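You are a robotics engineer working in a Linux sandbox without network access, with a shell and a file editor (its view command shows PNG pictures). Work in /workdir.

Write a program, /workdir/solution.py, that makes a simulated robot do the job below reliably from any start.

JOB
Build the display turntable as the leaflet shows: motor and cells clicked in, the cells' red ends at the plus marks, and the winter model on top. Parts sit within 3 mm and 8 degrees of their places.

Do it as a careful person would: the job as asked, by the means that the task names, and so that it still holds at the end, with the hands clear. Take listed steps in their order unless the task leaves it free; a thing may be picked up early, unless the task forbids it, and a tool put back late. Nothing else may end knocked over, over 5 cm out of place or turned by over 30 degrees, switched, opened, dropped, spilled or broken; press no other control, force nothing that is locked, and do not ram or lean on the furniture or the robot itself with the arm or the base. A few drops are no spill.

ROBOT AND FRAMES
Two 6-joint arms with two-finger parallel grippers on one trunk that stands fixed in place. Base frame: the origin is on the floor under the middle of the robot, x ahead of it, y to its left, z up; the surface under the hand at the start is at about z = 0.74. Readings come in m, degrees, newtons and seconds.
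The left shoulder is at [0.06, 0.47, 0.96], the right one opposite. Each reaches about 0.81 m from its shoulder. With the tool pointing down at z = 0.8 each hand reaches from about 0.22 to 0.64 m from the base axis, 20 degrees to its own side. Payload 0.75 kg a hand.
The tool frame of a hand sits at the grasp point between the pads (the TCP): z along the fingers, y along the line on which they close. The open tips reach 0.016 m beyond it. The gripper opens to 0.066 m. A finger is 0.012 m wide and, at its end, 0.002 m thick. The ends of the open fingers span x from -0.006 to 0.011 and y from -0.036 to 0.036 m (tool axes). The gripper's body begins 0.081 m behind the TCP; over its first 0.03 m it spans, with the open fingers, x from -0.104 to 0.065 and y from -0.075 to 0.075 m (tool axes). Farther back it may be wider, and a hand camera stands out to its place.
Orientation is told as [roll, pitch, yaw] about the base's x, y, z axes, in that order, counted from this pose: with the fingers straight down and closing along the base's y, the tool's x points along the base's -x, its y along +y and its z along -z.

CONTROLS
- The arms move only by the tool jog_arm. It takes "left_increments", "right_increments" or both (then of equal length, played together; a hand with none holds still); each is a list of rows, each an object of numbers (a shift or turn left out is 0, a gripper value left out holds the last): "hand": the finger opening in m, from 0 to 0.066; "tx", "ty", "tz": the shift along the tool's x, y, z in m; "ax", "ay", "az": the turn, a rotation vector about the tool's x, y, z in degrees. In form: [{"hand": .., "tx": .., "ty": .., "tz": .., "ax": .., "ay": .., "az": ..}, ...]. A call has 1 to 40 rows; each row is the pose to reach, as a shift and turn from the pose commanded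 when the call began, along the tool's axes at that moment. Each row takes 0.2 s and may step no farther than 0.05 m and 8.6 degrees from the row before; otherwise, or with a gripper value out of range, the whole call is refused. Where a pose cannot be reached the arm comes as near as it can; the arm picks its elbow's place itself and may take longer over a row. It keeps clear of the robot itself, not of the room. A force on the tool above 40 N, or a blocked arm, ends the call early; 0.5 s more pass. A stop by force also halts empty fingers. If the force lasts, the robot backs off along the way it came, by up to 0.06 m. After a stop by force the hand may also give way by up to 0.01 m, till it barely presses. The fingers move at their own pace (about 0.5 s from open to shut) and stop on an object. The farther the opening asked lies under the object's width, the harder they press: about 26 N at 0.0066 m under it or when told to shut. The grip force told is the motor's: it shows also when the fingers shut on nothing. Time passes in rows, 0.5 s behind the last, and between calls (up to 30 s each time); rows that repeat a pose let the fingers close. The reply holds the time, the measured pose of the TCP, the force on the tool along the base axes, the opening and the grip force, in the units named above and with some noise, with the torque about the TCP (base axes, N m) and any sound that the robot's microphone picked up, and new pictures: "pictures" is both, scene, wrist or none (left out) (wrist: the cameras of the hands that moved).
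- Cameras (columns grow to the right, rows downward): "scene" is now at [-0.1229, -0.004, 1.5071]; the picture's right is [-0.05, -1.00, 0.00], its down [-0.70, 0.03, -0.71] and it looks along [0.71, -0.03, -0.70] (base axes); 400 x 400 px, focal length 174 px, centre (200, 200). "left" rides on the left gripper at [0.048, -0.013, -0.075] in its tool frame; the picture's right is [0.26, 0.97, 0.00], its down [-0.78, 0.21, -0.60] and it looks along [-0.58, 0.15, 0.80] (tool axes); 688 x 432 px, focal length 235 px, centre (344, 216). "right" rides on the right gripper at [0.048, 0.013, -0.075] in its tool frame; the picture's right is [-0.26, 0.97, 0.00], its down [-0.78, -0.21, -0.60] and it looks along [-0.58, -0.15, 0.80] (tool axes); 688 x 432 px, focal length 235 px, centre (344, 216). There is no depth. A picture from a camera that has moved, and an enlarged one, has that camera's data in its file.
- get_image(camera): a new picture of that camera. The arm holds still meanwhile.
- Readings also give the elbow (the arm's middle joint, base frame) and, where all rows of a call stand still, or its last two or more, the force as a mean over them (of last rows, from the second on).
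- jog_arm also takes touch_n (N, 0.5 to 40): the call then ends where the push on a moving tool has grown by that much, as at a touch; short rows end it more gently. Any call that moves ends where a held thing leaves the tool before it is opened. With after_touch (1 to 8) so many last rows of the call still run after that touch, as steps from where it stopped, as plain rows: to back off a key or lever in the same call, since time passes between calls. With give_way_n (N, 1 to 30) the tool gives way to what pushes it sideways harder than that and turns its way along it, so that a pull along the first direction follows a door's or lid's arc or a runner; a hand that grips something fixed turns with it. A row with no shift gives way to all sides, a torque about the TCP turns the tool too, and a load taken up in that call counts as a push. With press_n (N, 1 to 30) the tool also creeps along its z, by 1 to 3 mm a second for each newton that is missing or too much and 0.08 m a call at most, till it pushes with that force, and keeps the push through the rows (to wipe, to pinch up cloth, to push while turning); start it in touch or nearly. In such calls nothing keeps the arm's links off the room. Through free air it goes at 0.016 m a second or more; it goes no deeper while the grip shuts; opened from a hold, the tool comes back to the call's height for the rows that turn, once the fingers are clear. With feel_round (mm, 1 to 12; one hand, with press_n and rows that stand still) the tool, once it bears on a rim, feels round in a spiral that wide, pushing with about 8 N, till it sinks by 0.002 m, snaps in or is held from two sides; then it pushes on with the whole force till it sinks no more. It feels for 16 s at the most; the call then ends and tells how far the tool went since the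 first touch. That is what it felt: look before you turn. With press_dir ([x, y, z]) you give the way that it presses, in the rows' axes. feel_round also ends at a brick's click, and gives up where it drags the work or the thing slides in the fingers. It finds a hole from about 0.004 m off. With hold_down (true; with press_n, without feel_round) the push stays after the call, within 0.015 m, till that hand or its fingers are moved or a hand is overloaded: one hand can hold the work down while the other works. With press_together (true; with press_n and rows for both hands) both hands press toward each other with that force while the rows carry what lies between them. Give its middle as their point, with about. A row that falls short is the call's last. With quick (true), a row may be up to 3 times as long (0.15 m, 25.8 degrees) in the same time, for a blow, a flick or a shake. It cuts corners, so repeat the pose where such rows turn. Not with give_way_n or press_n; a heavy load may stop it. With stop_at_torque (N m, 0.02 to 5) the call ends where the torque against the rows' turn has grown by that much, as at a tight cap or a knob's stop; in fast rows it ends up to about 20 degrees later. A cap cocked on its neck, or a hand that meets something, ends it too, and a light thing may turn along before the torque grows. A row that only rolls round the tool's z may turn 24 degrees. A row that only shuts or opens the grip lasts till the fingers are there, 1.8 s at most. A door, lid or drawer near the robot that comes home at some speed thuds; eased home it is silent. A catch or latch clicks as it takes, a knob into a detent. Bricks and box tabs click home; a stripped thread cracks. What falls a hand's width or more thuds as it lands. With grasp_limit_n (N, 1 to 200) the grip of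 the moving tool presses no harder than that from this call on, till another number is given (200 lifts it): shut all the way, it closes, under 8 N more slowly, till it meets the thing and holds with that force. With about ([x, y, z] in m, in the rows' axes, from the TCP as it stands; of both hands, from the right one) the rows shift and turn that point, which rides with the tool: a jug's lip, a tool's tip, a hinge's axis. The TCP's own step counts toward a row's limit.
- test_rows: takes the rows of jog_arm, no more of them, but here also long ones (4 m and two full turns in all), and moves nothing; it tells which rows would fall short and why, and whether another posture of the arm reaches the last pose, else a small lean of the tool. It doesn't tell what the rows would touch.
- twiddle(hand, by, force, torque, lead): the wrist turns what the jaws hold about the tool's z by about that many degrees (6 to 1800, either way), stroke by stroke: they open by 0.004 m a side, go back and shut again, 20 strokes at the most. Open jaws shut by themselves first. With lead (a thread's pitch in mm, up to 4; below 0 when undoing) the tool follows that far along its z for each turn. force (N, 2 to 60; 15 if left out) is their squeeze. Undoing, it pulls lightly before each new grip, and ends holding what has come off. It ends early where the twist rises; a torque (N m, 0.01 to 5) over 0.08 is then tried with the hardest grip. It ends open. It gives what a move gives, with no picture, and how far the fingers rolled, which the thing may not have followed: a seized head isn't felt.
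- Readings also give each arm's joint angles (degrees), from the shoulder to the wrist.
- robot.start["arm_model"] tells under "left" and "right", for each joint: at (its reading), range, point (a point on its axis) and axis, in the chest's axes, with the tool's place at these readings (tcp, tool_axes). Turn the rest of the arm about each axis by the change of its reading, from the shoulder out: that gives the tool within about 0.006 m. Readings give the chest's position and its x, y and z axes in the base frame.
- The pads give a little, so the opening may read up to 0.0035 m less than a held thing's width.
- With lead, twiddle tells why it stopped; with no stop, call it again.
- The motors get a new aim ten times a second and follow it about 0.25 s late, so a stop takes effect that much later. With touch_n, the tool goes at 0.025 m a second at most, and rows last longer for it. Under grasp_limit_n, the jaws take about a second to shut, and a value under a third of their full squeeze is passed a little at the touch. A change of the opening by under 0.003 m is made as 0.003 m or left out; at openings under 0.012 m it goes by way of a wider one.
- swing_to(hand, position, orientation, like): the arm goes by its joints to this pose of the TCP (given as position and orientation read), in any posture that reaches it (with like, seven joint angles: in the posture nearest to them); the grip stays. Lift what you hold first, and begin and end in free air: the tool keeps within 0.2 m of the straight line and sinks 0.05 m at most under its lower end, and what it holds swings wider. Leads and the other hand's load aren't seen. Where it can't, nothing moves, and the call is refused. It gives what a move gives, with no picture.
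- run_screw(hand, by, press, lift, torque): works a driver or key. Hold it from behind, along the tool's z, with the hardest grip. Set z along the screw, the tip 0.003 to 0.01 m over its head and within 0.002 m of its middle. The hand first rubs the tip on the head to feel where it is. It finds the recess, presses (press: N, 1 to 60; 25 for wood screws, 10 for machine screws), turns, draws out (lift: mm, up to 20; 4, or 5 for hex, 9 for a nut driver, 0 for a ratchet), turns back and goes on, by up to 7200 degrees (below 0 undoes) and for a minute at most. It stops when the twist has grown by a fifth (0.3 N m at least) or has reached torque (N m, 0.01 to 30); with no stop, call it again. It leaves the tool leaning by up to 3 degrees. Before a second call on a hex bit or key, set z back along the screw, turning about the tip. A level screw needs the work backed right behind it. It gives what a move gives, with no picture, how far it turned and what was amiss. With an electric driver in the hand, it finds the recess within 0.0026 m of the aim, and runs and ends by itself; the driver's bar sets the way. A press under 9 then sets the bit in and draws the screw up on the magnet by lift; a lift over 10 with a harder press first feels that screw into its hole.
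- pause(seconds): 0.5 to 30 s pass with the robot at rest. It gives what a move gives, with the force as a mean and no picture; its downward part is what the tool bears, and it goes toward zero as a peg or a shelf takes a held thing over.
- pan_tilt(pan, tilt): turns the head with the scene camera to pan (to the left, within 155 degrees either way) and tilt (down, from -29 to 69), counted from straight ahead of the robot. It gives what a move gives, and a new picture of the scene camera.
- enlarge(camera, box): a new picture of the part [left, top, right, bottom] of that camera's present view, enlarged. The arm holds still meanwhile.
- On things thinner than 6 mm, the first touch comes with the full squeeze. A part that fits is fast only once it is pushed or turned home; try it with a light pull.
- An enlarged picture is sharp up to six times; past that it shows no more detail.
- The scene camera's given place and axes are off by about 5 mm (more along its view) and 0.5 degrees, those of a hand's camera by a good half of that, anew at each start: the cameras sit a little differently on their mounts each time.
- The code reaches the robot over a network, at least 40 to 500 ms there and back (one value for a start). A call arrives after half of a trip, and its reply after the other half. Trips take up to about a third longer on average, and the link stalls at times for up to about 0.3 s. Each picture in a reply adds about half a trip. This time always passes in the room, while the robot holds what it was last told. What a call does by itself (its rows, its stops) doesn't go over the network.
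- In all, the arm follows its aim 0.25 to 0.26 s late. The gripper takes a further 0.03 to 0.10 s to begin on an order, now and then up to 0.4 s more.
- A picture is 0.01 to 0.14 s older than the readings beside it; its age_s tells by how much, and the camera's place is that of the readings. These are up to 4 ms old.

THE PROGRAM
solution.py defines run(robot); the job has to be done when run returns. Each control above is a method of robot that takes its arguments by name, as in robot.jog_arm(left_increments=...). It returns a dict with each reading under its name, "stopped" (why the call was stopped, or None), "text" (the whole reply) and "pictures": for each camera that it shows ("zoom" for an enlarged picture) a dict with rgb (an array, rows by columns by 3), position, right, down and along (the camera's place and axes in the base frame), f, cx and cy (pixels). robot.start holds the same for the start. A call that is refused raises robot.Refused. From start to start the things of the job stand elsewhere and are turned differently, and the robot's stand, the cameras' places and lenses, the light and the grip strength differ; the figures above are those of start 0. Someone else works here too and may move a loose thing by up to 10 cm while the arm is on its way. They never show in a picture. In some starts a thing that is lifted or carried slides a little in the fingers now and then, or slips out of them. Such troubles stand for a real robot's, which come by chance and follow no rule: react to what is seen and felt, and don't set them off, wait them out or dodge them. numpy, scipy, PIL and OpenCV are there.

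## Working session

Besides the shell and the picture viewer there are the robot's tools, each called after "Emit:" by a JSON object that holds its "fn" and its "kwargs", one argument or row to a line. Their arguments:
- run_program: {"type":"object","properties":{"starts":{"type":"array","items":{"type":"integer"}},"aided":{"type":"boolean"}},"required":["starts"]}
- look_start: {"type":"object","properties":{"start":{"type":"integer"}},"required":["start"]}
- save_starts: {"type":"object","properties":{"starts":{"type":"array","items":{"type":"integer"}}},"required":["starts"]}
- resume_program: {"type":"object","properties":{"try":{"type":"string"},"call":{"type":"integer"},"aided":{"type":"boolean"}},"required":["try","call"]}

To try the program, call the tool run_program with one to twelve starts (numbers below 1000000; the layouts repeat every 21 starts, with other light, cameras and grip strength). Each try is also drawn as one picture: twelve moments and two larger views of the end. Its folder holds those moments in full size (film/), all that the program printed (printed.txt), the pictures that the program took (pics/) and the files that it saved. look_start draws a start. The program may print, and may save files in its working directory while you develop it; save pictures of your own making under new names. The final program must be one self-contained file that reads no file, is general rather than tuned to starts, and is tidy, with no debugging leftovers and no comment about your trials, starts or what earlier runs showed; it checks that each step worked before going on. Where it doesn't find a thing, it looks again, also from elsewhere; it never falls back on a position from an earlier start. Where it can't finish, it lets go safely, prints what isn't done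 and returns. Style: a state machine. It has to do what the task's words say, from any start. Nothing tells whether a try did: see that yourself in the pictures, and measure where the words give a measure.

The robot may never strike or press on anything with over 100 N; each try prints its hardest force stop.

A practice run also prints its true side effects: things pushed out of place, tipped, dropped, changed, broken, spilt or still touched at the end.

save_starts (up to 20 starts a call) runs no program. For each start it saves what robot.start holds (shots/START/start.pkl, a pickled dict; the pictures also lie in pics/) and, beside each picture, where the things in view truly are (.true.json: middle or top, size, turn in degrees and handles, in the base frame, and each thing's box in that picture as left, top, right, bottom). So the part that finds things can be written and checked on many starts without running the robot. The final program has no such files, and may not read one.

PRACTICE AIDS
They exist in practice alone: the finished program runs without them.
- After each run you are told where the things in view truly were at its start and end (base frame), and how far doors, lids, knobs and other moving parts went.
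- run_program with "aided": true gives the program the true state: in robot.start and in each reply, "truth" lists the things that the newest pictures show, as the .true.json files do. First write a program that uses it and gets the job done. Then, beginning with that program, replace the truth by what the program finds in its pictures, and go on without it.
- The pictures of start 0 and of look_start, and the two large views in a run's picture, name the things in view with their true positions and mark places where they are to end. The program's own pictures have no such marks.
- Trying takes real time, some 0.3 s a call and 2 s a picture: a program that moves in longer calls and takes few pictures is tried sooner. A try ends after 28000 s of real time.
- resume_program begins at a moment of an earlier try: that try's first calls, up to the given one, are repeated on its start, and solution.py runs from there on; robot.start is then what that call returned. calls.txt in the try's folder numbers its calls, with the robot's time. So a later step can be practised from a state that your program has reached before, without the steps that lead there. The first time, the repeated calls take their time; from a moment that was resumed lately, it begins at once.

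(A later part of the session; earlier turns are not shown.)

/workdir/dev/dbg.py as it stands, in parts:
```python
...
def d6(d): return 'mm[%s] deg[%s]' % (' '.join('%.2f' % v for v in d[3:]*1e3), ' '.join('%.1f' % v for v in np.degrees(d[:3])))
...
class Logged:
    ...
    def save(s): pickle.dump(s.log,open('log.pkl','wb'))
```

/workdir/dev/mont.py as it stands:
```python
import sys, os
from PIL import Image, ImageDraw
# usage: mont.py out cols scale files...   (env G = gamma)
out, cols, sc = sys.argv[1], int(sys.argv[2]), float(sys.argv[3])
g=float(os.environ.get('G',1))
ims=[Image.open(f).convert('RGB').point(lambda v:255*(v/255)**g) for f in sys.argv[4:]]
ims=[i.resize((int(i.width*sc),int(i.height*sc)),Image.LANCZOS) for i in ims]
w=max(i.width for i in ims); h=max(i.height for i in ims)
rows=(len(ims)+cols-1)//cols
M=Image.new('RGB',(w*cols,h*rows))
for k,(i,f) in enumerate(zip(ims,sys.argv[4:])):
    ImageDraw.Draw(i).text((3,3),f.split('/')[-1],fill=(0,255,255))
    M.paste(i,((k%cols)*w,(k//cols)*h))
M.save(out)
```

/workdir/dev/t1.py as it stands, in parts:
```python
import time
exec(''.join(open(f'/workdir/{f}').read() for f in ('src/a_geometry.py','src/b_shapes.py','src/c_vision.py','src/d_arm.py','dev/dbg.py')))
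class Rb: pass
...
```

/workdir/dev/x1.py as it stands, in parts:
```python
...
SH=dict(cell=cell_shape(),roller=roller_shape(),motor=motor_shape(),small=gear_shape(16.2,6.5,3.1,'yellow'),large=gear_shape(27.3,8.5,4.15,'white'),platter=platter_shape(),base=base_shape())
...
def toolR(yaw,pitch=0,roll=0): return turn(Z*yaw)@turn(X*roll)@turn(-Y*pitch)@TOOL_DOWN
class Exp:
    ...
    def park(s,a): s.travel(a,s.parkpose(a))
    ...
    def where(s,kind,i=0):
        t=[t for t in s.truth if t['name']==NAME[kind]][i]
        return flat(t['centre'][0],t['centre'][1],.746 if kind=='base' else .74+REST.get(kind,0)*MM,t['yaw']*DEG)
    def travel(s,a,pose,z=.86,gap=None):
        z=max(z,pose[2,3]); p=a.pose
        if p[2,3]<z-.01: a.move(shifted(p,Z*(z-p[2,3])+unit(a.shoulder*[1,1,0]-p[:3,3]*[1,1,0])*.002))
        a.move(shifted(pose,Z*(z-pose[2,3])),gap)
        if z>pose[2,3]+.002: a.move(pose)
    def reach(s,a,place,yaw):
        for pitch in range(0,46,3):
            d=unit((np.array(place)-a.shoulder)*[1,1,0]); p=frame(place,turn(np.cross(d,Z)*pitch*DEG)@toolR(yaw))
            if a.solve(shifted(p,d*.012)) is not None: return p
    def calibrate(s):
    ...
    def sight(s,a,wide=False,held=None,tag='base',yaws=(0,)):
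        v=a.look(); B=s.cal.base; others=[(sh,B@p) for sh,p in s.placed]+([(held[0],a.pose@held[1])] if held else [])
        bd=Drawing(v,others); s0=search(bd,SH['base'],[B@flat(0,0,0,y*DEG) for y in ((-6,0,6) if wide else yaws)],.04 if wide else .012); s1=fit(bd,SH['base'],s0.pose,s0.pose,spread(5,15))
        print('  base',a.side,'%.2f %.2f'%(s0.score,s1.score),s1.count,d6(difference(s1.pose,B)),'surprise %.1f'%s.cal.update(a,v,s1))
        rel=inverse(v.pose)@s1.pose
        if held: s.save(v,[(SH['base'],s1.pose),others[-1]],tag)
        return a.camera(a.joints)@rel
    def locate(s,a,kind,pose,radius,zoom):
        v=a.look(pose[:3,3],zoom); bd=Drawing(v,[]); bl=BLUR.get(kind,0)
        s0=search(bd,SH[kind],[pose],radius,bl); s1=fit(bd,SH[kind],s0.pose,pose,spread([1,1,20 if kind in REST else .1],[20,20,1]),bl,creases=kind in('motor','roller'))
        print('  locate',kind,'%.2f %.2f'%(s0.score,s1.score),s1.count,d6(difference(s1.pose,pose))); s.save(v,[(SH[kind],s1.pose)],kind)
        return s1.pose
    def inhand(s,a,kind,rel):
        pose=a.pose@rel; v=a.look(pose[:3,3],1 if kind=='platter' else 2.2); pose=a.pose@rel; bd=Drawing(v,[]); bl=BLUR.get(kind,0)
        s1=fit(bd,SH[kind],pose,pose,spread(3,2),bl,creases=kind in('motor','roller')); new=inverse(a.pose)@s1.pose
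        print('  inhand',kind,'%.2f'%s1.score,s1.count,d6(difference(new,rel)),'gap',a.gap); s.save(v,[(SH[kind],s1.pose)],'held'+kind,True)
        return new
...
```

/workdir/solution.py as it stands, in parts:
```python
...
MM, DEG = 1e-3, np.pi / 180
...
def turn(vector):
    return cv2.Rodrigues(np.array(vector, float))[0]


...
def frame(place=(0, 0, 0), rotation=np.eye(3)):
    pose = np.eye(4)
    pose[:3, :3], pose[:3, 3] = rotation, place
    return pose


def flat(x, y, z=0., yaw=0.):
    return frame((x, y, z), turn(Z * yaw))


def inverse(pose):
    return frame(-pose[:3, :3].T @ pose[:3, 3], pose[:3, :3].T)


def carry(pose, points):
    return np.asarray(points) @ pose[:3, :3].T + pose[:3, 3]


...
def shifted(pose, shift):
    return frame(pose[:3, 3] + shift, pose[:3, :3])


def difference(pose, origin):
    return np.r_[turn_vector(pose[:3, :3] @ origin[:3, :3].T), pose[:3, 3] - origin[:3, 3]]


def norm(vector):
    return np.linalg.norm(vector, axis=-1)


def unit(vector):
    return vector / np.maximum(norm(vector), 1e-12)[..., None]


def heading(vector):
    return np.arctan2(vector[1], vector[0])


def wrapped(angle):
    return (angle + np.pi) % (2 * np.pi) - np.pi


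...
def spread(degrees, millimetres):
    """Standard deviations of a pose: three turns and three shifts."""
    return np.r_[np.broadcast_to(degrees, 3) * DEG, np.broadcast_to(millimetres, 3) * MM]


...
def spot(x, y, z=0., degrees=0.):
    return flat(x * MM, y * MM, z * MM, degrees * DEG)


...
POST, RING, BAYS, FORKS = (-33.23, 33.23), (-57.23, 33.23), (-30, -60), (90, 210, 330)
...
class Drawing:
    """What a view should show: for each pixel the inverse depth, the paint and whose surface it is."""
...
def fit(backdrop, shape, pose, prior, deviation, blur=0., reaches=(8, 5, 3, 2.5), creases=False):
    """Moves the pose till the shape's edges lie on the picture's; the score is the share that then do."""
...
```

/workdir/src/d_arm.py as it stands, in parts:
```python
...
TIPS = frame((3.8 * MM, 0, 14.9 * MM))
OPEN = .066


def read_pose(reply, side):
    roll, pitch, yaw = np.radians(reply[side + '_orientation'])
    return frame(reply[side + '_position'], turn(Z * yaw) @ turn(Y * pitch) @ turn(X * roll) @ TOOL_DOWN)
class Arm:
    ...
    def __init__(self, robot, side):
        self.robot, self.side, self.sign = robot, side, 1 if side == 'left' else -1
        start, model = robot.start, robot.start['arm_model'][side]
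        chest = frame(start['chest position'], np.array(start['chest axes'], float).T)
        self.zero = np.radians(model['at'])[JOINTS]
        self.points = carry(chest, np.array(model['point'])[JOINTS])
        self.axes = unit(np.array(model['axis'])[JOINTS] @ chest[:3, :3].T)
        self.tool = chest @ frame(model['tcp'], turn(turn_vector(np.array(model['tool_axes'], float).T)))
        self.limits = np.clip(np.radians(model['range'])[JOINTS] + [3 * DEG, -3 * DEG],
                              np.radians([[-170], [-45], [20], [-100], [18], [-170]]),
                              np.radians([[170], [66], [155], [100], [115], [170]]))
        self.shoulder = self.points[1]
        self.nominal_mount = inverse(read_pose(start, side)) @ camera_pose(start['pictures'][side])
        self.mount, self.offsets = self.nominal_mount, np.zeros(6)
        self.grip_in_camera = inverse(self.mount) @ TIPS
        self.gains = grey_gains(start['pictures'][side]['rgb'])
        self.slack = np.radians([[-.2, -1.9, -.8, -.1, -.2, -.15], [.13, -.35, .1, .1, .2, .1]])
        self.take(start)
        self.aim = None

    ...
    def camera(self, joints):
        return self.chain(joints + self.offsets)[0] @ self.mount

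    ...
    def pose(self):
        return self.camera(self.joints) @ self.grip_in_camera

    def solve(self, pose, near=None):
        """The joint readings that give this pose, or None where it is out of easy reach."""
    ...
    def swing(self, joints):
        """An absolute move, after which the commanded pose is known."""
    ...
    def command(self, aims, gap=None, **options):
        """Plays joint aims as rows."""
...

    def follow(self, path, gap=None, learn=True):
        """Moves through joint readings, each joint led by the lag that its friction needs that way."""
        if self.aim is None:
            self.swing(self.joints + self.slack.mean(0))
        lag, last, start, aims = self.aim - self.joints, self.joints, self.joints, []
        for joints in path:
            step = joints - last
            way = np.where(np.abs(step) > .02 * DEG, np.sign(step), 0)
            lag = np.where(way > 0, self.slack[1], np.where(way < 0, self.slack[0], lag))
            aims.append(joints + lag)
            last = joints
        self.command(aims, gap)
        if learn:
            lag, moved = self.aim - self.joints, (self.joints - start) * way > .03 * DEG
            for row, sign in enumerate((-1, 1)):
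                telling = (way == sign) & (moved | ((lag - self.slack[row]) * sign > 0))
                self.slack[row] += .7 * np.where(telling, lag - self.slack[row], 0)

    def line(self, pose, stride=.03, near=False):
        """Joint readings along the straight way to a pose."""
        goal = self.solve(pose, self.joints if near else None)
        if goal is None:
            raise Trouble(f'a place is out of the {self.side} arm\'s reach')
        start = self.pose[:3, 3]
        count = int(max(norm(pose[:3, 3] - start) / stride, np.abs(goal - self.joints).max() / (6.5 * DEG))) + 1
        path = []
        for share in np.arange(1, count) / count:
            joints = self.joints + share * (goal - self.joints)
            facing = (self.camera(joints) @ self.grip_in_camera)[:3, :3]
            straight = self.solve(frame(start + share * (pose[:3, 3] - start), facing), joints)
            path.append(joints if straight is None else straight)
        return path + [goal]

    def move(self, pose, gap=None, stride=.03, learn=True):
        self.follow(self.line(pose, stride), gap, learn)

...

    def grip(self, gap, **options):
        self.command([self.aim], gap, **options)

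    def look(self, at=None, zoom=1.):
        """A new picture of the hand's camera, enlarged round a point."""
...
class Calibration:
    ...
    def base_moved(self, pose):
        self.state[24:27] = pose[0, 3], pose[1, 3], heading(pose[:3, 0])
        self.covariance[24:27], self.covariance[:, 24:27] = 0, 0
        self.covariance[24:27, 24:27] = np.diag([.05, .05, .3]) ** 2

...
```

View /tmp/m.png

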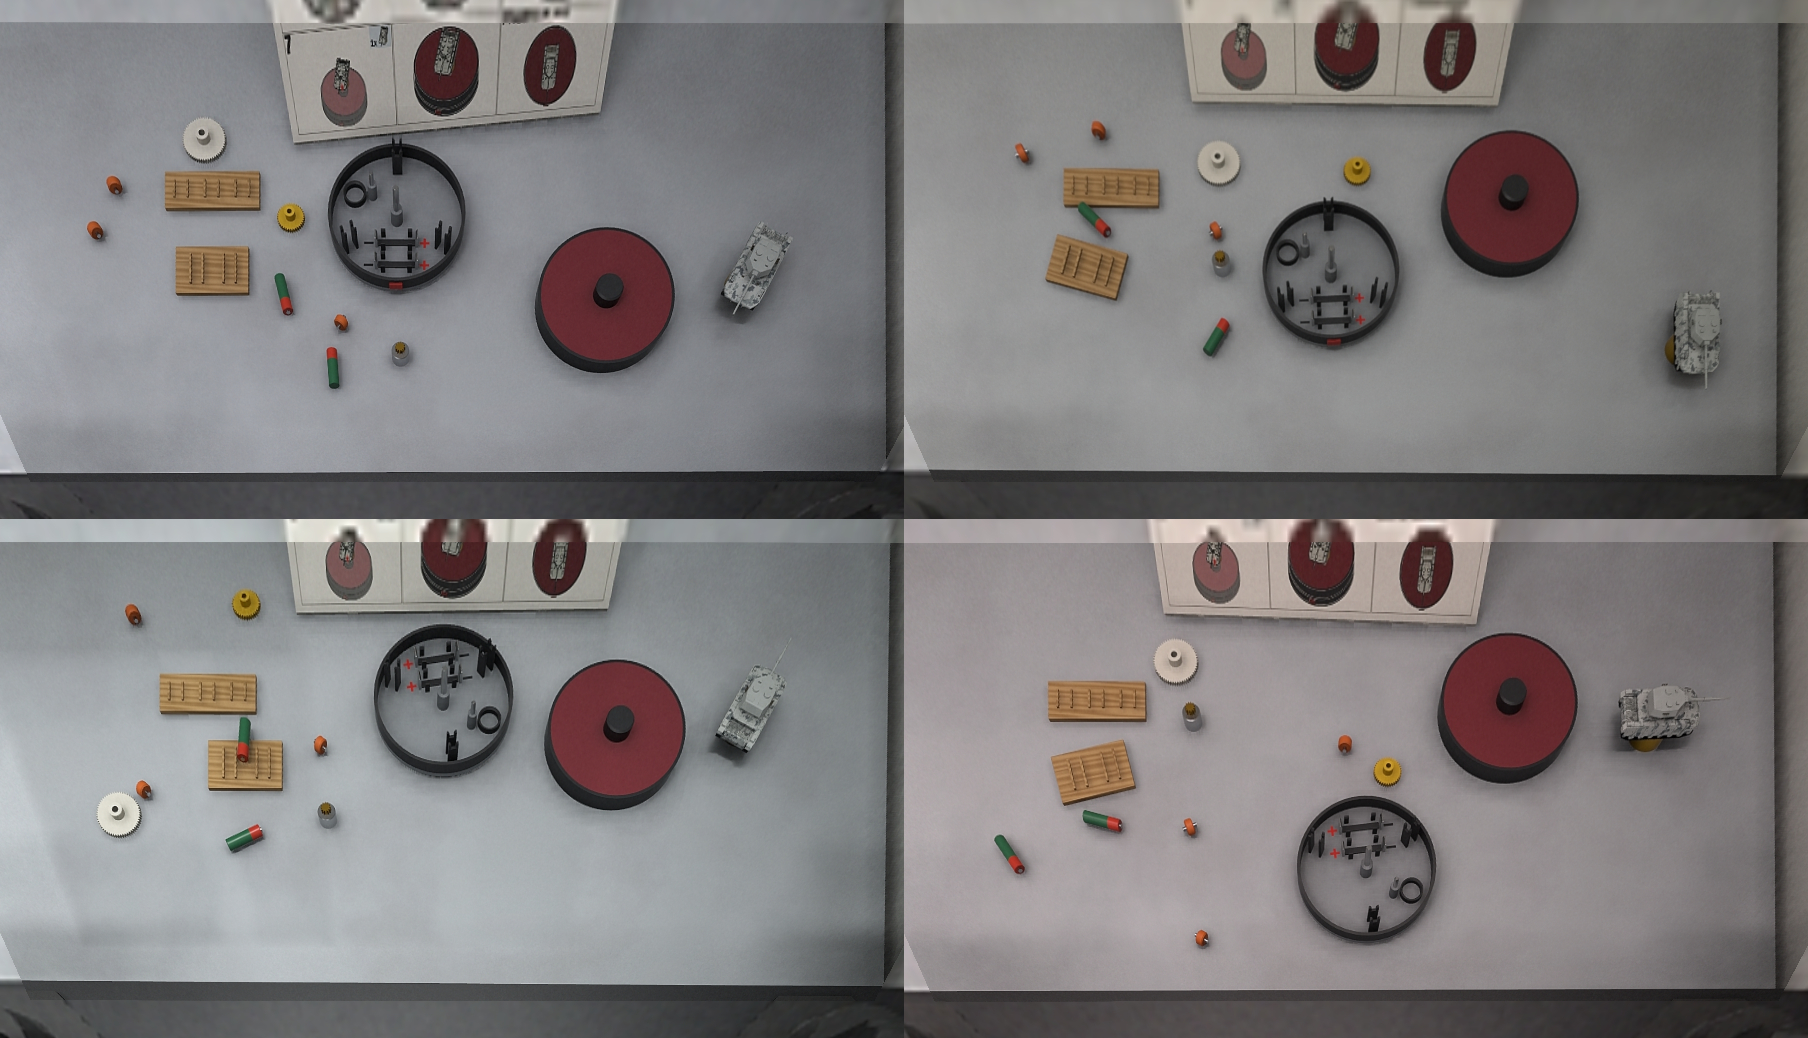

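```bash
cd /workdir; python3 - <<'E'
p='src/d_arm.py'; s=open(p).read()
old=s[s.index("    def follow(self"):s.index("    def line(self")]
new='''    def follow(self, path, gap=None, learn=False, extra=0.):
        """Moves through joint readings, each joint led by the lag that its friction needs that way."""
        if self.aim is None:
            self.swing(self.joints + self.slack.mean(0))
        lag, last, start, aims = np.clip(self.aim - self.joints, *self.slack), self.joints, self.joints, []
        for joints in path:
            way = np.where(np.abs(joints - last) > .03 * DEG, np.sign(joints - last), 0)
            lag = np.where(way > 0, self.slack[1], np.where(way < 0, self.slack[0], lag))
            aims.append(joints + lag + extra)
            last = joints
        self.command(aims, gap)
        if learn:
            for row, sign in enumerate((-1, 1)):
                self.slack[row] += np.where(way == sign, .4 * np.clip(last - self.joints, -.5 * DEG, .5 * DEG), 0)
            self.slack = np.clip(self.slack, SLACK - SLACK_RANGE, SLACK + SLACK_RANGE)
            self.slack[0] = self.slack.min(0)

'''
s=s.replace(old,new)
s=s.replace("        self.slack = np.radians([[-.2, -1.9, -.8, -.1, -.2, -.15], [.13, -.35, .1, .1, .2, .1]])\n","        self.slack, self.held = SLACK.copy(), np.eye(4)\n")
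s=s.replace("OPEN = .066\n","""OPEN = .066
SLACK = np.radians([[-.17, -1.9, -.7, -.12, -.25, -.15], [.15, -.3, .1, .12, .15, .15]])
SLACK_RANGE = np.radians([.3, 1, .6, .4, .5, .4])
STIFFNESS = np.array([43, 265, 227, 10, 37, 10])
""")
old=s[s.index("    def move(self"):s.index("    def grip(self")]
new='''    def move(self, pose, gap=None, stride=.03):
        self.follow(self.line(pose, stride), gap)

    def miss(self, goal, joints=None):
        """How far what is held (or the fingers' end) stands from the goal."""
        return difference(self.camera(self.joints if joints is None else joints) @ self.grip_in_camera @ self.held, goal)

    def slopes(self):
        return np.array([self.miss(self.pose @ self.held, self.joints + step) / 1e-3 for step in np.eye(6) * 1e-3]).T

    def nudge(self, goal, leeway, gap=None, learn=True, extra=0.):
        """A small move that spares the sticky shoulder and elbow as far as the leeway in height allows."""
        slopes = self.slopes()
        for free in ([0, 3, 4, 5], [0, 1, 3, 4, 5], [0, 1, 2, 3, 4, 5]):
            joints, weights = self.joints.copy(), np.array([.02, .02, .02, 1, 1, 1 in free])
            for _ in range(3):
                joints[free] -= np.linalg.lstsq(slopes[:, free] * weights[:, None], self.miss(goal, joints) * weights)[0]
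            left = self.miss(goal, joints)
            if norm(left[:3]) < 1.2 * DEG and abs(left[5]) < leeway:
                break
        rows = 2 + int(norm(self.miss(goal)[3:]) / .005)
        self.follow(np.linspace(self.joints, joints, rows + 1)[1:], gap, learn, extra)

    def settle(self, goal, within=.7 * MM, leeway=2.5 * MM, gap=None):
        """Corrects in free air till the goal is met."""
        for _ in range(10):
            miss = self.miss(goal)
            if norm(miss[3:5]) < within and abs(miss[5]) < leeway and norm(miss[:3]) < 1.6 * DEG:
                return True
            self.nudge(goal, leeway, gap)
        return False

    def sink(self, goal, depth=0., firmness=3, step=3 * MM):
        """Goes down over the goal in small steps, to that depth or till it bears; gives the height left."""
        stalls = 0
        for _ in range(40):
            height = self.miss(goal)[5]
            if height < 1 * MM - depth or stalls > firmness:
                break
            self.nudge(shifted(goal, Z * max(height - step, -depth)), .5 * MM, learn=False, extra=np.eye(6)[1] * stalls * .3 * DEG)
            stalls = stalls + 1 if height - self.miss(goal)[5] < .6 * MM else max(stalls - 1, 0)
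        return self.miss(goal)[5]

    def press(self, force):
        """Pushes straight down from where it stands, by leading each joint as far as its share of the load bends it."""
        lead = -self.slopes()[5] * force / STIFFNESS
        self.command(np.linspace(self.aim, self.joints + self.slack.mean(0) + lead, 5)[1:])

'''
s=s.replace(old,new)
s=s.replace("lag, last, start, aims = np.clip(self.aim - self.joints, *self.slack), self.joints, self.joints, []","lag, last, aims = np.clip(self.aim - self.joints, *self.slack), self.joints, []")
open(p,'w').write(s)
E
cat >> dev/dbg.py <<'E'
STD=None
def news(a):
    return [l for l in a.reply['text'].split('\n') if l.strip() and not l.startswith(('left_','right_','chest','head','time_s')) or 'sound' in l or 'click' in l]
E
cat > dev/x4.py <<'E'
class Exp2(Exp):
    def rep(s,a,goal,tag):
        print('   ',tag,d6(a.miss(goal)),'lag',np.degrees(a.aim-a.joints) if a.aim is not None else None,'F',a.force,'gap',a.gap,*news(a))
    def take(s,a,kind,pose,R):
        a.held=np.eye(4); g=frame(pose[:3,3]+Z*TIP[kind]*MM,R); rel=inverse(pose)@g
        s.travel(a,shifted(g,Z*.055),gap=OPEN)
        if kind=='base': pose=s.sight(a)
        elif kind!='model': pose=s.locate(a,kind,pose,.015,2 if kind!='platter' else 1)
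        g=frame(carry(pose,rel[:3,3]),turn(Z*wrapped(heading(pose[:3,0])-heading((g@inverse(rel))[:3,0])))@R); rel=inverse(pose)@g
        n=len(s.r.log); top=dict(base=28,model=32).get(kind,20)*MM
        a.settle(shifted(g,Z*top),1.5*MM,3*MM)
        if kind not in ('base','model'): pose=s.locate(a,kind,pose,.004,2.5 if kind!='platter' else 1); g=frame(carry(pose,rel[:3,3]),g[:3,:3])
        a.grip(min(OPEN,(WIDTH[kind]+12)*MM)); a.sink(g,-.008,step=6*MM); a.sink(g); a.settle(g,1*MM,1.8*MM); s.rep(a,g,'down %d calls'%(len(s.r.log)-n))
        a.grip(0.); s.rep(a,g,'gripped'); a.held=inverse(a.pose)@pose
        if kind!='model': a.held[1,3]=0
        a.nudge(shifted(pose,Z*.02),1*MM,learn=False); s.rep(a,shifted(pose,Z*.02),'lifted')
    def seat(s,a,kind,seat,entry,forces=()):
        B=s.cal.base; s.travel(a,shifted(B@seat@inverse(a.held),Z*(entry+.012)),z=.85)
        for k in range(2):
            if kind!='model': a.held=s.inhand(a,kind,a.held)
            if kind not in('platter','model'): B=s.sight(a,held=(SH[kind],a.held))
            g=B@seat; n=len(s.r.log); ok=a.settle(shifted(g,Z*(entry+.004))); s.rep(a,g,'settled %s %d'%(ok,len(s.r.log)-n))
        orig=a.nudge
        def nudge(*x,**k): orig(*x,**k); s.rep(a,g,'  step')
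        a.nudge=nudge; a.sink(g,.004); del a.nudge
        for f in forces:
            try: a.press(f)
            except Trouble as e: print(e); break
            s.rep(a,g,'press %g'%f)
        a.follow([a.joints]); s.rep(a,g,'relaxed')
        if kind!='model': s.inhand(a,kind,a.held)
        a.grip(min(OPEN,(WIDTH[kind]+8)*MM)); s.rep(a,g,'opened'); a.held=np.eye(4); a.move(shifted(a.pose,Z*.04),stride=.008); a.grip(OPEN)
        if kind!='model':
            s.placed.append((SH[kind],seat))
            if kind!='platter': B=s.sight(a)
            v=a.look((B@seat)[:3,3],2.5 if kind!='platter' else 1); bd=Drawing(v,[(SH['base'],B)]+[(sh,B@p) for sh,p in s.placed[:-1]]); s1=fit(bd,SH[kind],B@seat,B@seat,spread(5,4),BLUR.get(kind,0),creases=kind in('motor','roller'))
            print('  SEATED',kind,'%.2f'%s1.score,d6(difference(inverse(B)@s1.pose,seat))); s.save(v,[(SH[kind],s1.pose),(SH['base'],B)],'seated'+kind)
def run(robot):
    robot=Logged(robot)
    try: go(robot)
    finally: robot.save()
def go(robot):
    s=Exp2(robot); s.calibrate(); L,R=s.arms
    B=s.cal.base; g=s.reach(R,B[:3,3]+Z*.028,heading(B[:3,3]-R.shoulder)); s.take(R,'base',B,g[:3,:3])
    goal=flat(.32,.015,B[2,3],heading(B[:3,0])); R.move(shifted(goal,Z*.018)@inverse(R.held),stride=.012); R.sink(goal,.004,2); s.rep(R,goal,'base down'); R.grip(.02); R.held=np.eye(4)
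    s.cal.base_moved(goal); R.move(shifted(R.pose,Z*.04),stride=.01); R.grip(OPEN); s.sight(R,True); s.park(R)
    B=s.cal.base; s.travel(L,s.reach(L,B[:3,3]+Z*.09,-1)); s.sight(L); B=s.cal.base
    def choose(a,c,seats,yaws):
        best=None
        for seat in seats:
            for y in yaws:
                for t in (0,6):
                    r=toolR(heading(c[:3,0])+y,0); d=unit((c[:3,3]-a.shoulder)*[1,1,0]); r=turn(np.cross(d,Z)*t*DEG)@r
                    q1=a.solve(frame(c[:3,3],r)); q2=a.solve(B@seat@inverse(c)@frame(c[:3,3],r))
                    if q1 is not None and q2 is not None:
                        cost=t*DEG*20+max(abs(q1[5]),abs(q2[5]))
                        if best is None or cost<best[0]: best=(cost,r,seat)
        return best[1:]
    ys=np.radians(range(0,360,30))
    for kind,i,seats,yaws,entry,forces in (('cell',1,[spot(0,-60,8.2)],(0,np.pi),.014,(10,15,20,25)),('motor',0,[spot(*RING,0,d) for d in range(0,360,90)],None,.008,(10,15,20,25,30)),
        ('large',0,[spot(0,0,18,d) for d in range(0,360,30)],ys,.032,(8,)),('small',0,[spot(*POST,18,d) for d in range(0,360,30)],ys,.015,(8,)),
        ('roller',0,[spot(0,0,0,90)@spot(72,0,26.85,d) for d in (0,180)],(0,np.pi),.007,()),('roller',1,[spot(0,0,0,330)@spot(72,0,26.85,d) for d in (0,180)],(0,np.pi),.007,())):
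        c=s.where(kind,i); print('=====',kind,'%.0f'%(time.time()-s.t0))
        if kind=='motor': c=flat(*c[:3,3],0); seats=[spot(*RING,0,d) for d in (0,180)]; yaws=(0,np.pi)
        r,seat=choose(L,c,seats,yaws); s.take(L,kind,c,r); s.seat(L,kind,seat,entry,forces); B=s.cal.base
    s.park(L)
    s.travel(R,s.reach(R,B[:3,3]+Z*.09,1)); B=s.sight(R)
    c=s.where('platter'); print('===== platter'); r,seat=choose(R,c,[spot(0,0,27,d) for d in range(0,360,30)],ys); s.take(R,'platter',c,r); s.seat(R,'platter',seat,.024,(8,))
    s.park(R); print('time',time.time()-s.t0, L.reply['time_s'])
E
cat src/[a-d]_*.py dev/dbg.py dev/x1.py dev/x4.py > solution.py; python3 -c "import solution"
```

```text
(no output)
```

Emit:
{"fn": "run_program", "kwargs": {
  "starts": [4],
  "aided": true
}}

```text
start 4: the program crashed; ended at 476 s after 356 calls; force stops 0; side effects: none; picture: runs/016_start4/film.png
truly, at the start (base frame, m): turntable base middle [0.468, -0.015, 0.768], turned -93.0 degrees; small gear middle [0.308, 0.149, 0.746], turned 175.0 degrees; large gear middle [0.569, 0.156, 0.746], turned -113.0 degrees; orange roller middle [0.527, 0.371, 0.749], turned -109.0 degrees; orange roller middle [0.554, 0.302, 0.749], turned -84.0 degrees; orange roller middle [0.681, 0.179, 0.749], turned -161.0 degrees; turntable platter middle [0.577, -0.265, 0.758], turned 166.0 degrees; mounted winter model middle [0.371, -0.353, 0.766], turned 89.0 degrees; small motor middle [0.433, 0.155, 0.752], turned -20.0 degrees; green cell middle [0.442, 0.292, 0.75], turned -4.0 degrees; green cell middle [0.475, 0.207, 0.747], turned -146.0 degrees; cell rest middle [0.496, 0.285, 0.745], turned -90.0 degrees; roller rest middle [0.606, 0.285, 0.744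], turned -90.0 degrees
truly, at the end (base frame, m): turntable base middle [0.321, 0.013, 0.768], turned -104.0 degrees; small gear middle [0.308, 0.149, 0.746], turned 175.0 degrees; large gear middle [0.569, 0.156, 0.746], turned -113.0 degrees; orange roller middle [0.272, -0.039, 0.775], turned -134.0 degrees; turntable platter middle [0.577, -0.265, 0.758], turned 166.0 degrees; mounted winter model middle [0.371, -0.353, 0.766], turned 89.0 degrees; green cell middle [0.264, 0.027, 0.757], turned -105.0 degrees; cell rest middle [0.496, 0.285, 0.745], turned -90.0 degrees
 -0.14 -0.07] F [-3.4  6.2  2.5] gap 0.0167 left joints allow a turn about the tool's z of: [100.0, -240.0]
      step mm[-0.58 0.06 -0.48] deg[-0.2 0.1 0.1] lag [-0.2  -0.08 -0.72 -0.32 -0.11  0.15] F [-3.3  6.1  5.6] gap 0.0167 left joints allow a turn about the tool's z of: [100.0, -240.0]
      step mm[-0.07 -0.11 -0.46] deg[-0.1 0.1 0.1] lag [-0.16  0.02 -0.35 -0.25 -0.47  0.11] F [-4.9 10.1 10. ] gap 0.0167 left joints allow a turn about the tool's z of: [100.0, -240.0]
      step mm[-0.08 -0.10 -0.66] deg[-0.0 0.2 0.0] lag [-0.1   0.41 -0.21 -0.3  -0.21  0.2 ] F [-3.5  6.9 11.2] gap 0.0167 left joints allow a turn about the tool's z of: [100.0, -240.0]
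      step mm[-0.06 -0.19 -0.84] deg[0.1 0.1 0.1] lag [-0.09  0.74 -0.12 -0.19 -0.12  0.1 ] F [-1.5  4.4 16.1] gap 0.0167 left joints allow a turn about the tool's z of: [100.0, -240.0]
    relaxed mm[-0.56 0.60 -0.59] deg[0.5 0.2 0.1] lag [-0.12 -0.55  0.21 -0.06 -0.43  0.04] F [-3.1  4.8  4.8] gap 0.0167 left joints allow a turn about the tool's z of: [100.0, -240.0]
  inhand roller 0.59 185 mm[0.55 -0.19 -1.34] deg[-0.2 0.2 -0.2] gap 0.0167
    opened mm[-0.26 -0.44 -0.82] deg[0.3 0.2 0.1] lag [-0.13 -0.63  0.32 -0.09 -0.24  0.05] F [ 1.4 -3.6  0.4] gap 0.0265 left joints allow a turn about the tool's z of: [100.0, -240.0]
  base left 0.78 0.96 581 mm[-0.14 -0.45 -0.00] deg[0.5 -0.1 -0.0] surprise 1.7
  SEATED roller 0.83 mm[-0.13 0.38 1.21] deg[0.8 -1.4 0.2]
Traceback (most recent call last):
  File "solution.py", line 914, in run
    try: go(robot)
         ~~^^^^^^^
  File "solution.py", line 940, in go
    s.park(L)
    ~~~~~~^^^
  File "solution.py", line 800, in park
    def park(s,a): s.travel(a,s.parkpose(a))
                   ~~~~~~~~^^^^^^^^^^^^^^^^^
  File "solution.py", line 809, in travel
    if p[2,3]<z-.01: a.move(shifted(p,Z*(z-p[2,3])+unit(a.shoulder*[1,1,0]-p[:3,3]*[1,1,0])*.002))
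                     ~~~~~~^^^^^^^^^^^^^^^^^^^^^^^^^^^^^^^^^^^^^^^^^^^^^^^^^^^^^^^^^^^^^^^^^^^^^^^
  File "solution.py", line 640, in move
    self.follow(self.line(pose, stride), gap)
                ~~~~~~~~~^^^^^^^^^^^^^^
  File "solution.py", line 628, in line
    raise Trouble(f'a place is out of the {self.side} arm\'s reach')
<run_path>.Trouble: a place is out of the left arm's reach
```

```bash
cd /workdir; sed -i "s/if l.strip() and not l.startswith(('left_','right_','chest','head','time_s'))/if l.strip() and not l.startswith(('left','right','chest','head','time_s'))/" dev/dbg.py; sed -E 's/ (left|right) joints allow.*\]//; s/ lag \[[^]]*\]//; s/ +/ /g' runs/016_start4/printed.txt | grep -v "^ base.*surprise [0-3]" | sed -E 's/deg\[[^]]*\] F/F/' | head -150
```

```text
fingers 0.9893048128342246 [0.7 1.7 14.8 | 0.1 0.1 -0.1]
fingers 0.9838709677419355 [0.1 -2.2 14.2 | 0.0 0.1 -0.1]
 down 11 calls mm[0.05 -0.26 -1.36] F [-1.9 -1.4 -2. ] gap 0.0201
 gripped mm[0.46 -0.58 -1.18] F [ 0.5 -0.4 0.4] gap 0.0075
 lifted mm[-5.23 -7.46 -20.05] F [ 7.7 9.8 -4. ] gap 0.0075
 base down mm[-0.24 -2.08 -1.32] F [ -6.1 -11. 13.8] gap 0.0075
===== cell 108
 locate cell 0.56 0.97 149 mm[-3.61 0.65 -0.71] deg[-0.2 0.2 -0.3]
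 locate cell 0.42 0.86 233 mm[0.48 0.20 0.98] deg[0.1 -0.2 0.1]
 down 7 calls mm[0.18 0.35 -0.31] F [ 0.9 -1.5 2. ] gap 0.0258
 gripped mm[-0.66 0.69 -0.60] F [-1.6 0.8 4. ] gap 0.0129
 lifted mm[0.24 0.95 -1.39] F [ 4.3 -1.5 -2.8] gap 0.0129
 inhand cell 0.96 154 mm[-0.18 0.05 -0.30] deg[-0.6 0.1 -0.0] gap 0.0129
 settled True 6 mm[-0.51 0.02 18.16] F [-0.2 -1.9 -3.1] gap 0.0129
 inhand cell 0.97 151 mm[-0.04 0.00 0.06] deg[-0.2 -0.1 0.1] gap 0.0129
 settled True 0 mm[0.28 -0.46 18.17] F [-0.2 -1.9 -3.1] gap 0.0129
 step mm[0.04 1.09 13.19] F [-1.3 2.8 1.4] gap 0.0129
 step mm[0.40 -0.58 9.25] F [-1.4 3. 1.6] gap 0.0129
 step mm[0.05 -1.00 6.43] F [-1.3 2.7 3.5] gap 0.0129
 step mm[-0.23 -0.88 5.94] F [-2.1 2.4 6.7] gap 0.0129
 step mm[-0.44 -0.66 3.35] F [-3.7 4.2 6.5] gap 0.0129
 step mm[-0.55 -0.73 2.07] F [-1.2 0. 7. ] gap 0.0129 heard: snap
 step mm[-0.56 -0.83 1.97] F [-1.4 2.1 7.7] gap 0.0129
 step mm[-0.46 -0.73 1.77] F [-1. 2.6 10.2] gap 0.0129
 step mm[-0.36 -0.47 1.15] F [-2.5 5.7 15.4] gap 0.0129
 step mm[-0.26 -0.57 1.15] F [-3.3 6.1 17. ] gap 0.0129
 step mm[-0.36 -0.56 1.15] F [-3.3 5.6 16.5] gap 0.0129
 step mm[-0.26 -0.56 1.15] F [-4.5 7.8 18.9] gap 0.0129
 press 10 mm[-0.35 -0.49 1.14] F [ 0.4 -0.9 12.6] gap 0.0129
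 press 15 mm[-0.43 -0.43 1.12] F [-0.6 0.7 13.7] gap 0.0129
 press 20 mm[-0.34 -0.38 1.09] F [ 1.1 -4.6 18.8] gap 0.0129
 press 25 mm[-0.21 -0.42 0.17] F [ 1.3 -3.3 23.1] gap 0.0129
 relaxed mm[-0.41 -0.42 0.27] F [-0.5 -0.6 5.7] gap 0.0129
 inhand cell 0.84 153 mm[-0.13 0.10 -0.79] deg[-0.4 0.5 0.1] gap 0.0129
 opened mm[-1.23 0.66 -0.48] F [-0.5 1.2 1. ] gap 0.0218
 SEATED cell 0.98 mm[0.15 0.11 0.66] deg[-0.9 -0.8 -0.6]
===== motor 169
 locate motor 0.57 0.54 232 mm[-4.05 -0.00 -0.76] deg[-0.5 0.6 -0.0]
 locate motor 0.44 0.54 329 mm[-0.59 0.00 -0.29] deg[-1.4 2.8 -0.0]
 down 7 calls mm[-0.59 0.65 0.02] F [-3.2 2.1 1.7] gap 0.0357
 gripped mm[0.12 0.31 -0.60] F [-1.6 0.3 3.8] gap 0.0224
 lifted mm[0.52 -0.25 -1.51] F [ 2.2 -1.9 -3.3] gap 0.0224
 inhand motor 0.55 278 mm[-1.51 0.31 0.52] deg[-2.1 -0.7 0.6] gap 0.0224
 settled True 5 mm[-0.46 0.19 11.19] F [ 1.4 -2.4 -3.5] gap 0.0224
 inhand motor 0.64 276 mm[-0.15 0.50 0.45] deg[-1.7 0.3 0.7] gap 0.0224
 settled True 0 mm[0.57 -0.40 10.77] F [ 1.4 -2.4 -3.5] gap 0.0224
 step mm[-0.65 1.43 5.32] F [-1.2 2.1 0.8] gap 0.0224
 step mm[0.22 0.29 2.39] F [-0.4 -0.3 1.2] gap 0.0224
 step mm[0.26 0.50 -0.21] F [-2.4 2.4 3.9] gap 0.0224
 step mm[0.61 0.18 -0.31] F [0.3 1.9 4.3] gap 0.0224
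 step mm[0.78 0.14 -0.62] F [-4.2 6.7 9.9] gap 0.0224
 step mm[0.82 0.31 -0.61] F [-5.4 7.6 14.3] gap 0.0224
 step mm[0.93 0.33 -0.68] F [-4.6 6.6 18.4] gap 0.0224
 press 10 mm[0.75 0.48 -0.57] F [-1. 0.9 9.4] gap 0.0224
 press 15 mm[0.81 0.59 -0.75] F [ 1.9 -3.7 14.4] gap 0.0224
 press 20 mm[0.79 0.83 -0.83] F [ 2.7 -4.6 16.9] gap 0.0224
 press 25 mm[0.79 0.71 -1.30] F [ 3.4 -4.5 22.6] gap 0.0224
 press 30 mm[0.89 0.90 -1.37] F [ 3.2 -5. 31.1] gap 0.0224
 relaxed mm[0.64 0.78 -1.07] F [-1. -1.1 8.5] gap 0.0224
 inhand motor 0.62 276 mm[0.05 0.14 0.16] deg[-0.6 0.5 -0.3] gap 0.0224
 opened mm[1.01 0.51 -0.86] F [ 0.6 -1.7 0.6] gap 0.0326
 SEATED motor 0.68 mm[2.18 -0.59 -0.72] deg[-2.2 -4.7 0.3]
===== large 228
 locate large 0.43 0.89 223 mm[-5.39 1.34 7.31] deg[-0.0 0.4 -0.0]
 locate large 0.59 0.85 299 mm[-0.98 0.27 -0.89] deg[0.0 0.8 -0.0]
 down 13 calls mm[0.16 -0.77 1.39] F [ 8.6 -4.1 -1.6] gap 0.0289
 gripped mm[-0.34 -0.22 1.91] F [-0.1 0.7 -1.4] gap 0.0
 lifted mm[-0.32 -0.43 -1.98] F [ 7. -3.7 -2.7] gap 0.0
 inhand large 0.00 167 mm[0.00 0.00 0.00] deg[0.0 0.0 0.0] gap 0.0
 settled True 6 mm[0.01 -0.46 33.83] F [ 0.2 -0.3 0.7] gap 0.0
 inhand large 0.00 167 mm[0.00 0.00 0.00] deg[0.0 0.0 0.0] gap 0.0
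 settled True 0 mm[0.49 -0.38 33.78] F [ 0.2 -0.3 0.7] gap 0.0
 step mm[-0.83 -1.79 30.26] F [-0.5 -0.5 1.5] gap 0.0
 step mm[0.67 -0.43 28.56] F [-0.3 0.5 1.4] gap 0.0
 step mm[1.93 -1.14 26.74] F [0. 0.5 1.1] gap 0.0
 step mm[1.47 -1.12 25.04] F [ 0.7 -1.4 1.7] gap 0.0
 step mm[0.85 -0.42 23.06] F [-0.5 2.9 3.4] gap 0.0
 step mm[0.85 -0.42 23.06] F [-3.2 4.9 4.8] gap 0.0
 step mm[0.95 -0.52 22.96] F [-2.2 3.7 9.6] gap 0.0
 step mm[1.02 -0.48 22.97] F [-3.5 6.8 13.3] gap 0.0
 step mm[1.03 -0.48 22.89] F [-6.3 10.4 16.8] gap 0.0
 press 8 mm[0.83 -0.48 22.99] F [-0.6 1.3 9.3] gap 0.0
 relaxed mm[0.84 -0.48 22.99] F [-0.6 2.1 5.7] gap 0.0
 inhand large 0.00 167 mm[0.00 0.00 0.00] deg[0.0 0.0 0.0] gap 0.0
 opened mm[0.38 1.15 23.14] F [-1.1 2.3 -0.6] gap 0.0252
 SEATED large 0.04 mm[-0.85 1.36 0.15] deg[-0.0 -0.2 1.9]
===== small 276
 locate small 0.67 0.67 132 mm[-3.88 1.82 5.93] deg[-1.0 -0.7 -0.0]
 locate small 0.73 0.82 192 mm[-1.28 1.76 1.75] deg[0.6 0.4 0.0]
 down 9 calls mm[-0.63 0.04 0.13] F [-0.1 1.2 2.3] gap 0.0248
 gripped mm[-0.53 0.04 -0.07] F [0. 1. 1.9] gap 0.0
 lifted mm[-0.16 -1.41 4.10] F [ 0.8 -2.1 -3. ] gap 0.0
 inhand small 0.00 86 mm[-0.00 0.00 -0.00] deg[0.0 0.0 0.0] gap 0.0
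 settled True 9 mm[-0.56 0.28 20.82] F [-0.4 0.2 -1.8] gap 0.0
 inhand small 0.00 86 mm[-0.00 0.00 -0.00] deg[0.0 0.0 0.0] gap 0.0
 settled True 0 mm[-0.06 0.35 21.04] F [-0.4 0.2 -1.8] gap 0.0
 step mm[0.15 -0.15 18.57] F [ 0.9 -0.3 1.4] gap 0.0
 step mm[-0.01 0.00 13.68] F [-0.5 0.8 1.1] gap 0.0
 step mm[-0.92 0.62 9.12] F [-3.9 5.4 3.5] gap 0.0
 step mm[-0.80 0.59 9.11] F [-4.3 5.6 9.6] gap 0.0
 step mm[-0.73 0.46 9.00] F [-3.8 6.5 13.7] gap 0.0
 step mm[-0.73 0.46 9.00] F [-5.5 8.1 15.5] gap 0.0
 step mm[-0.69 0.55 8.93] F [-7.1 10.4 20.2] gap 0.0
 press 8 mm[-0.79 0.54 9.03] F [ 1.9 -1.5 11.5] gap 0.0
 relaxed mm[-0.79 0.55 9.03] F [ 1.4 -2.1 9.6] gap 0.0
 inhand small 0.00 86 mm[-0.00 0.00 -0.00] deg[0.0 0.0 0.0] gap 0.0
 opened mm[-0.51 0.81 9.14] F [ 1.4 -0.3 0.2] gap 0.0211
 SEATED small 0.00 mm[-0.00 0.00 -0.00] deg[0.0 0.0 0.0]
===== roller 318
 locate roller 0.66 0.87 144 mm[-2.97 0.24 -1.77] deg[0.5 -0.2 -1.1]
 locate roller 0.56 0.83 229 mm[-0.26 0.22 0.73] deg[-0.4 -0.0 0.3]
 down 12 calls mm[0.71 0.53 -1.00] F [-1.7 0.8 2. ] gap 0.0299
 gripped mm[0.73 0.96 -1.60] F [-3.7 1.1 1.4] gap 0.0167
 lifted mm[1.83 0.04 3.12] F [ 3.4 -1. -3.9] gap 0.0167
 inhand roller 0.79 177 mm[-0.32 0.15 -0.20] deg[0.0 1.4 -0.2] gap 0.0167
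 settled True 2 mm[-0.07 0.38 10.67] F [-3.8 4.6 0.2] gap 0.0167
 inhand roller 0.77 177 mm[-0.15 0.02 0.30] deg[0.6 0.1 0.1] gap 0.0167
 settled True 1 mm[0.51 -0.17 9.21] F [ 0.9 -1.2 0.6] gap 0.0167
 step mm[-0.63 -0.14 3.24] F [-4.5 7.6 1. ] gap 0.0167
 step mm[0.41 0.25 -0.05] F [-5.4 6.7 4.8] gap 0.0167
 step mm[0.81 -0.28 -0.18] F [-3.7 5.7 9.7] gap 0.0167
 step mm[0.98 -0.37 -0.18] F [ 1.6 -0.9 14.7] gap 0.0167
 step mm[0.95 -0.54 -0.16] F [-6.6 10.5 15. ] gap 0.0167
 step mm[0.93 -0.63 -0.25] F [-6.3 8.2 16. ] gap 0.0167
 relaxed mm[0.83 -0.73 -0.15] F [ 0.9 -1.5 8.8] gap 0.0167
 inhand roller 0.61 178 mm[0.51 -0.13 -1.18] deg[0.6 -0.3 -0.1] gap 0.0167
 opened mm[0.67 0.22 -0.02] F [-1.9 3.5 -0.1] gap 0.0265
 SEATED roller 0.78 mm[0.44 -0.21 1.66] deg[1.1 1.0 0.2]
===== roller 366
 locate roller 0.73 0.84 152 mm[-2.15 -0.51 -1.24] deg[-0.4 -0.1 0.0]
 locate roller 0.61 0.85 234 mm[-0.28 0.38 0.47] deg[0.2 0.0 0.4]
 down 9 calls mm[-0.45 -0.85 -1.18] F [-6.2 1.3 1.4] gap 0.0306
 gripped mm[1.05 -1.22 -1.12] F [-1.3 0.6 2.7] gap 0.0167
 lifted mm[1.12 -0.34 1.12] F [ 3.9 -0.6 -2.8] gap 0.0167
 inhand roller 0.85 176 mm[0.23 0.21 -0.45] deg[0.2 1.0 0.2] gap 0.0167
 settled False 10 mm[-0.53 0.66 11.44] F [-2.5 6.8 0. ] gap 0.0167
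 inhand roller 0.82 181 mm[-0.04 0.02 0.08] deg[-0.1 0.0 0.1] gap 0.0167
 settled True 0 mm[0.14 -0.30 11.41] F [-2.5 6.8 0. ] gap 0.0167
 step mm[-1.50 1.93 6.89] F [-2.2 7.2 0.7] gap 0.0167
 step mm[0.16 0.67 5.04] F [-2.6 4. 1.3] gap 0.0167
 step mm[-0.03 -0.45 4.63] F [0.7 0.9 1.9] gap 0.0167
 step mm[-0.50 -0.16 1.74] F [ 0.5 -1.9 1.2] gap 0.0167
 step mm[-0.86 0.37 -0.46] F [-3.4 6.2 2.5] gap 0.0167
 step mm[-0.58 0.06 -0.48] F [-3.3 6.1 5.6] gap 0.0167
 step mm[-0.07 -0.11 -0.46] F [-4.9 10.1 10. ] gap 0.0167
 step mm[-0.08 -0.10 -0.66] F [-3.5 6.9 11.2] gap 0.0167
 step mm[-0.06 -0.19 -0.84] F [-1.5 4.4 16.1] gap 0.0167
 relaxed mm[-0.56 0.60 -0.59] F [-3.1 4.8 4.8] gap 0.0167
 inhand roller 0.59 185 mm[0.55 -0.19 -1.34] deg[-0.2 0.2 -0.2] gap 0.0167
 opened mm[-0.26 -0.44 -0.82] F [ 1.4 -3.6 0.4] gap 0.0265
```

```bash
cd /workdir; grep -c heard runs/016_start4/printed.txt; python3 - <<'E'
import pickle
log=pickle.load(open('runs/016_start4/log.pkl','rb'))
for i,(n,k,r) in enumerate(log):
    if 'heard' in r['text']: print(i,n,[l for l in r['text'].split('\n') if 'heard' in l], r.get('heard'))
E
ls runs/016_start4/o*| tr '\n' ' '; cd runs/016_start4; G=1 python3 ../../dev/mont.py /tmp/m.png 3 0.85 $(ls o*_large.jpg o*_small.jpg) $(ls o*_motor.jpg|tail -1) $(ls o*heldmotor.jpg | head -1) o*seatedmotor.jpg o*seatedcell.jpg $(ls o*seatedroller.jpg|head -1)
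```

```text
1
110 jog_arm ['heard: snap'] snap
runs/016_start4/o001_fingers.jpg runs/016_start4/o002_fingers.jpg runs/016_start4/o003_cell.jpg runs/016_start4/o004_cell.jpg runs/016_start4/o005_heldcell.jpg runs/016_start4/o006_base.jpg runs/016_start4/o007_heldcell.jpg runs/016_start4/o008_base.jpg runs/016_start4/o009_heldcell.jpg runs/016_start4/o010_seatedcell.jpg runs/016_start4/o011_motor.jpg runs/016_start4/o012_motor.jpg runs/016_start4/o013_heldmotor.jpg runs/016_start4/o014_base.jpg runs/016_start4/o015_heldmotor.jpg runs/016_start4/o016_base.jpg runs/016_start4/o017_heldmotor.jpg runs/016_start4/o018_seatedmotor.jpg runs/016_start4/o019_large.jpg runs/016_start4/o020_large.jpg runs/016_start4/o021_heldlarge.jpg runs/016_start4/o022_base.jpg runs/016_start4/o023_heldlarge.jpg runs/016_start4/o024_base.jpg runs/016_start4/o025_heldlarge.jpg runs/016_start4/o026_seatedlarge.jpg runs/016_start4/o027_small.jpg runs/016_start4/o028_small.jpg runs/016_start4/o029_heldsmall.jpg runs/016_start4/o030_base.jpg runs/016_start4/o031_heldsmall.jpg runs/016_start4/o032_base.jpg runs/016_start4/o033_heldsmall.jpg runs/016_start4/o034_seatedsmall.jpg runs/016_start4/o035_roller.jpg runs/016_start4/o036_roller.jpg runs/016_start4/o037_heldroller.jpg runs/016_start4/o038_base.jpg runs/016_start4/o039_heldroller.jpg runs/016_start4/o040_base.jpg runs/016_start4/o041_heldroller.jpg runs/016_start4/o042_seatedroller.jpg runs/016_start4/o043_roller.jpg runs/016_start4/o044_roller.jpg runs/016_start4/o045_heldroller.jpg runs/016_start4/o046_base.jpg runs/016_start4/o047_heldroller.jpg runs/016_start4/o048_base.jpg runs/016_start4/o049_heldroller.jpg runs/016_start4/o050_seatedroller.jpg 
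```

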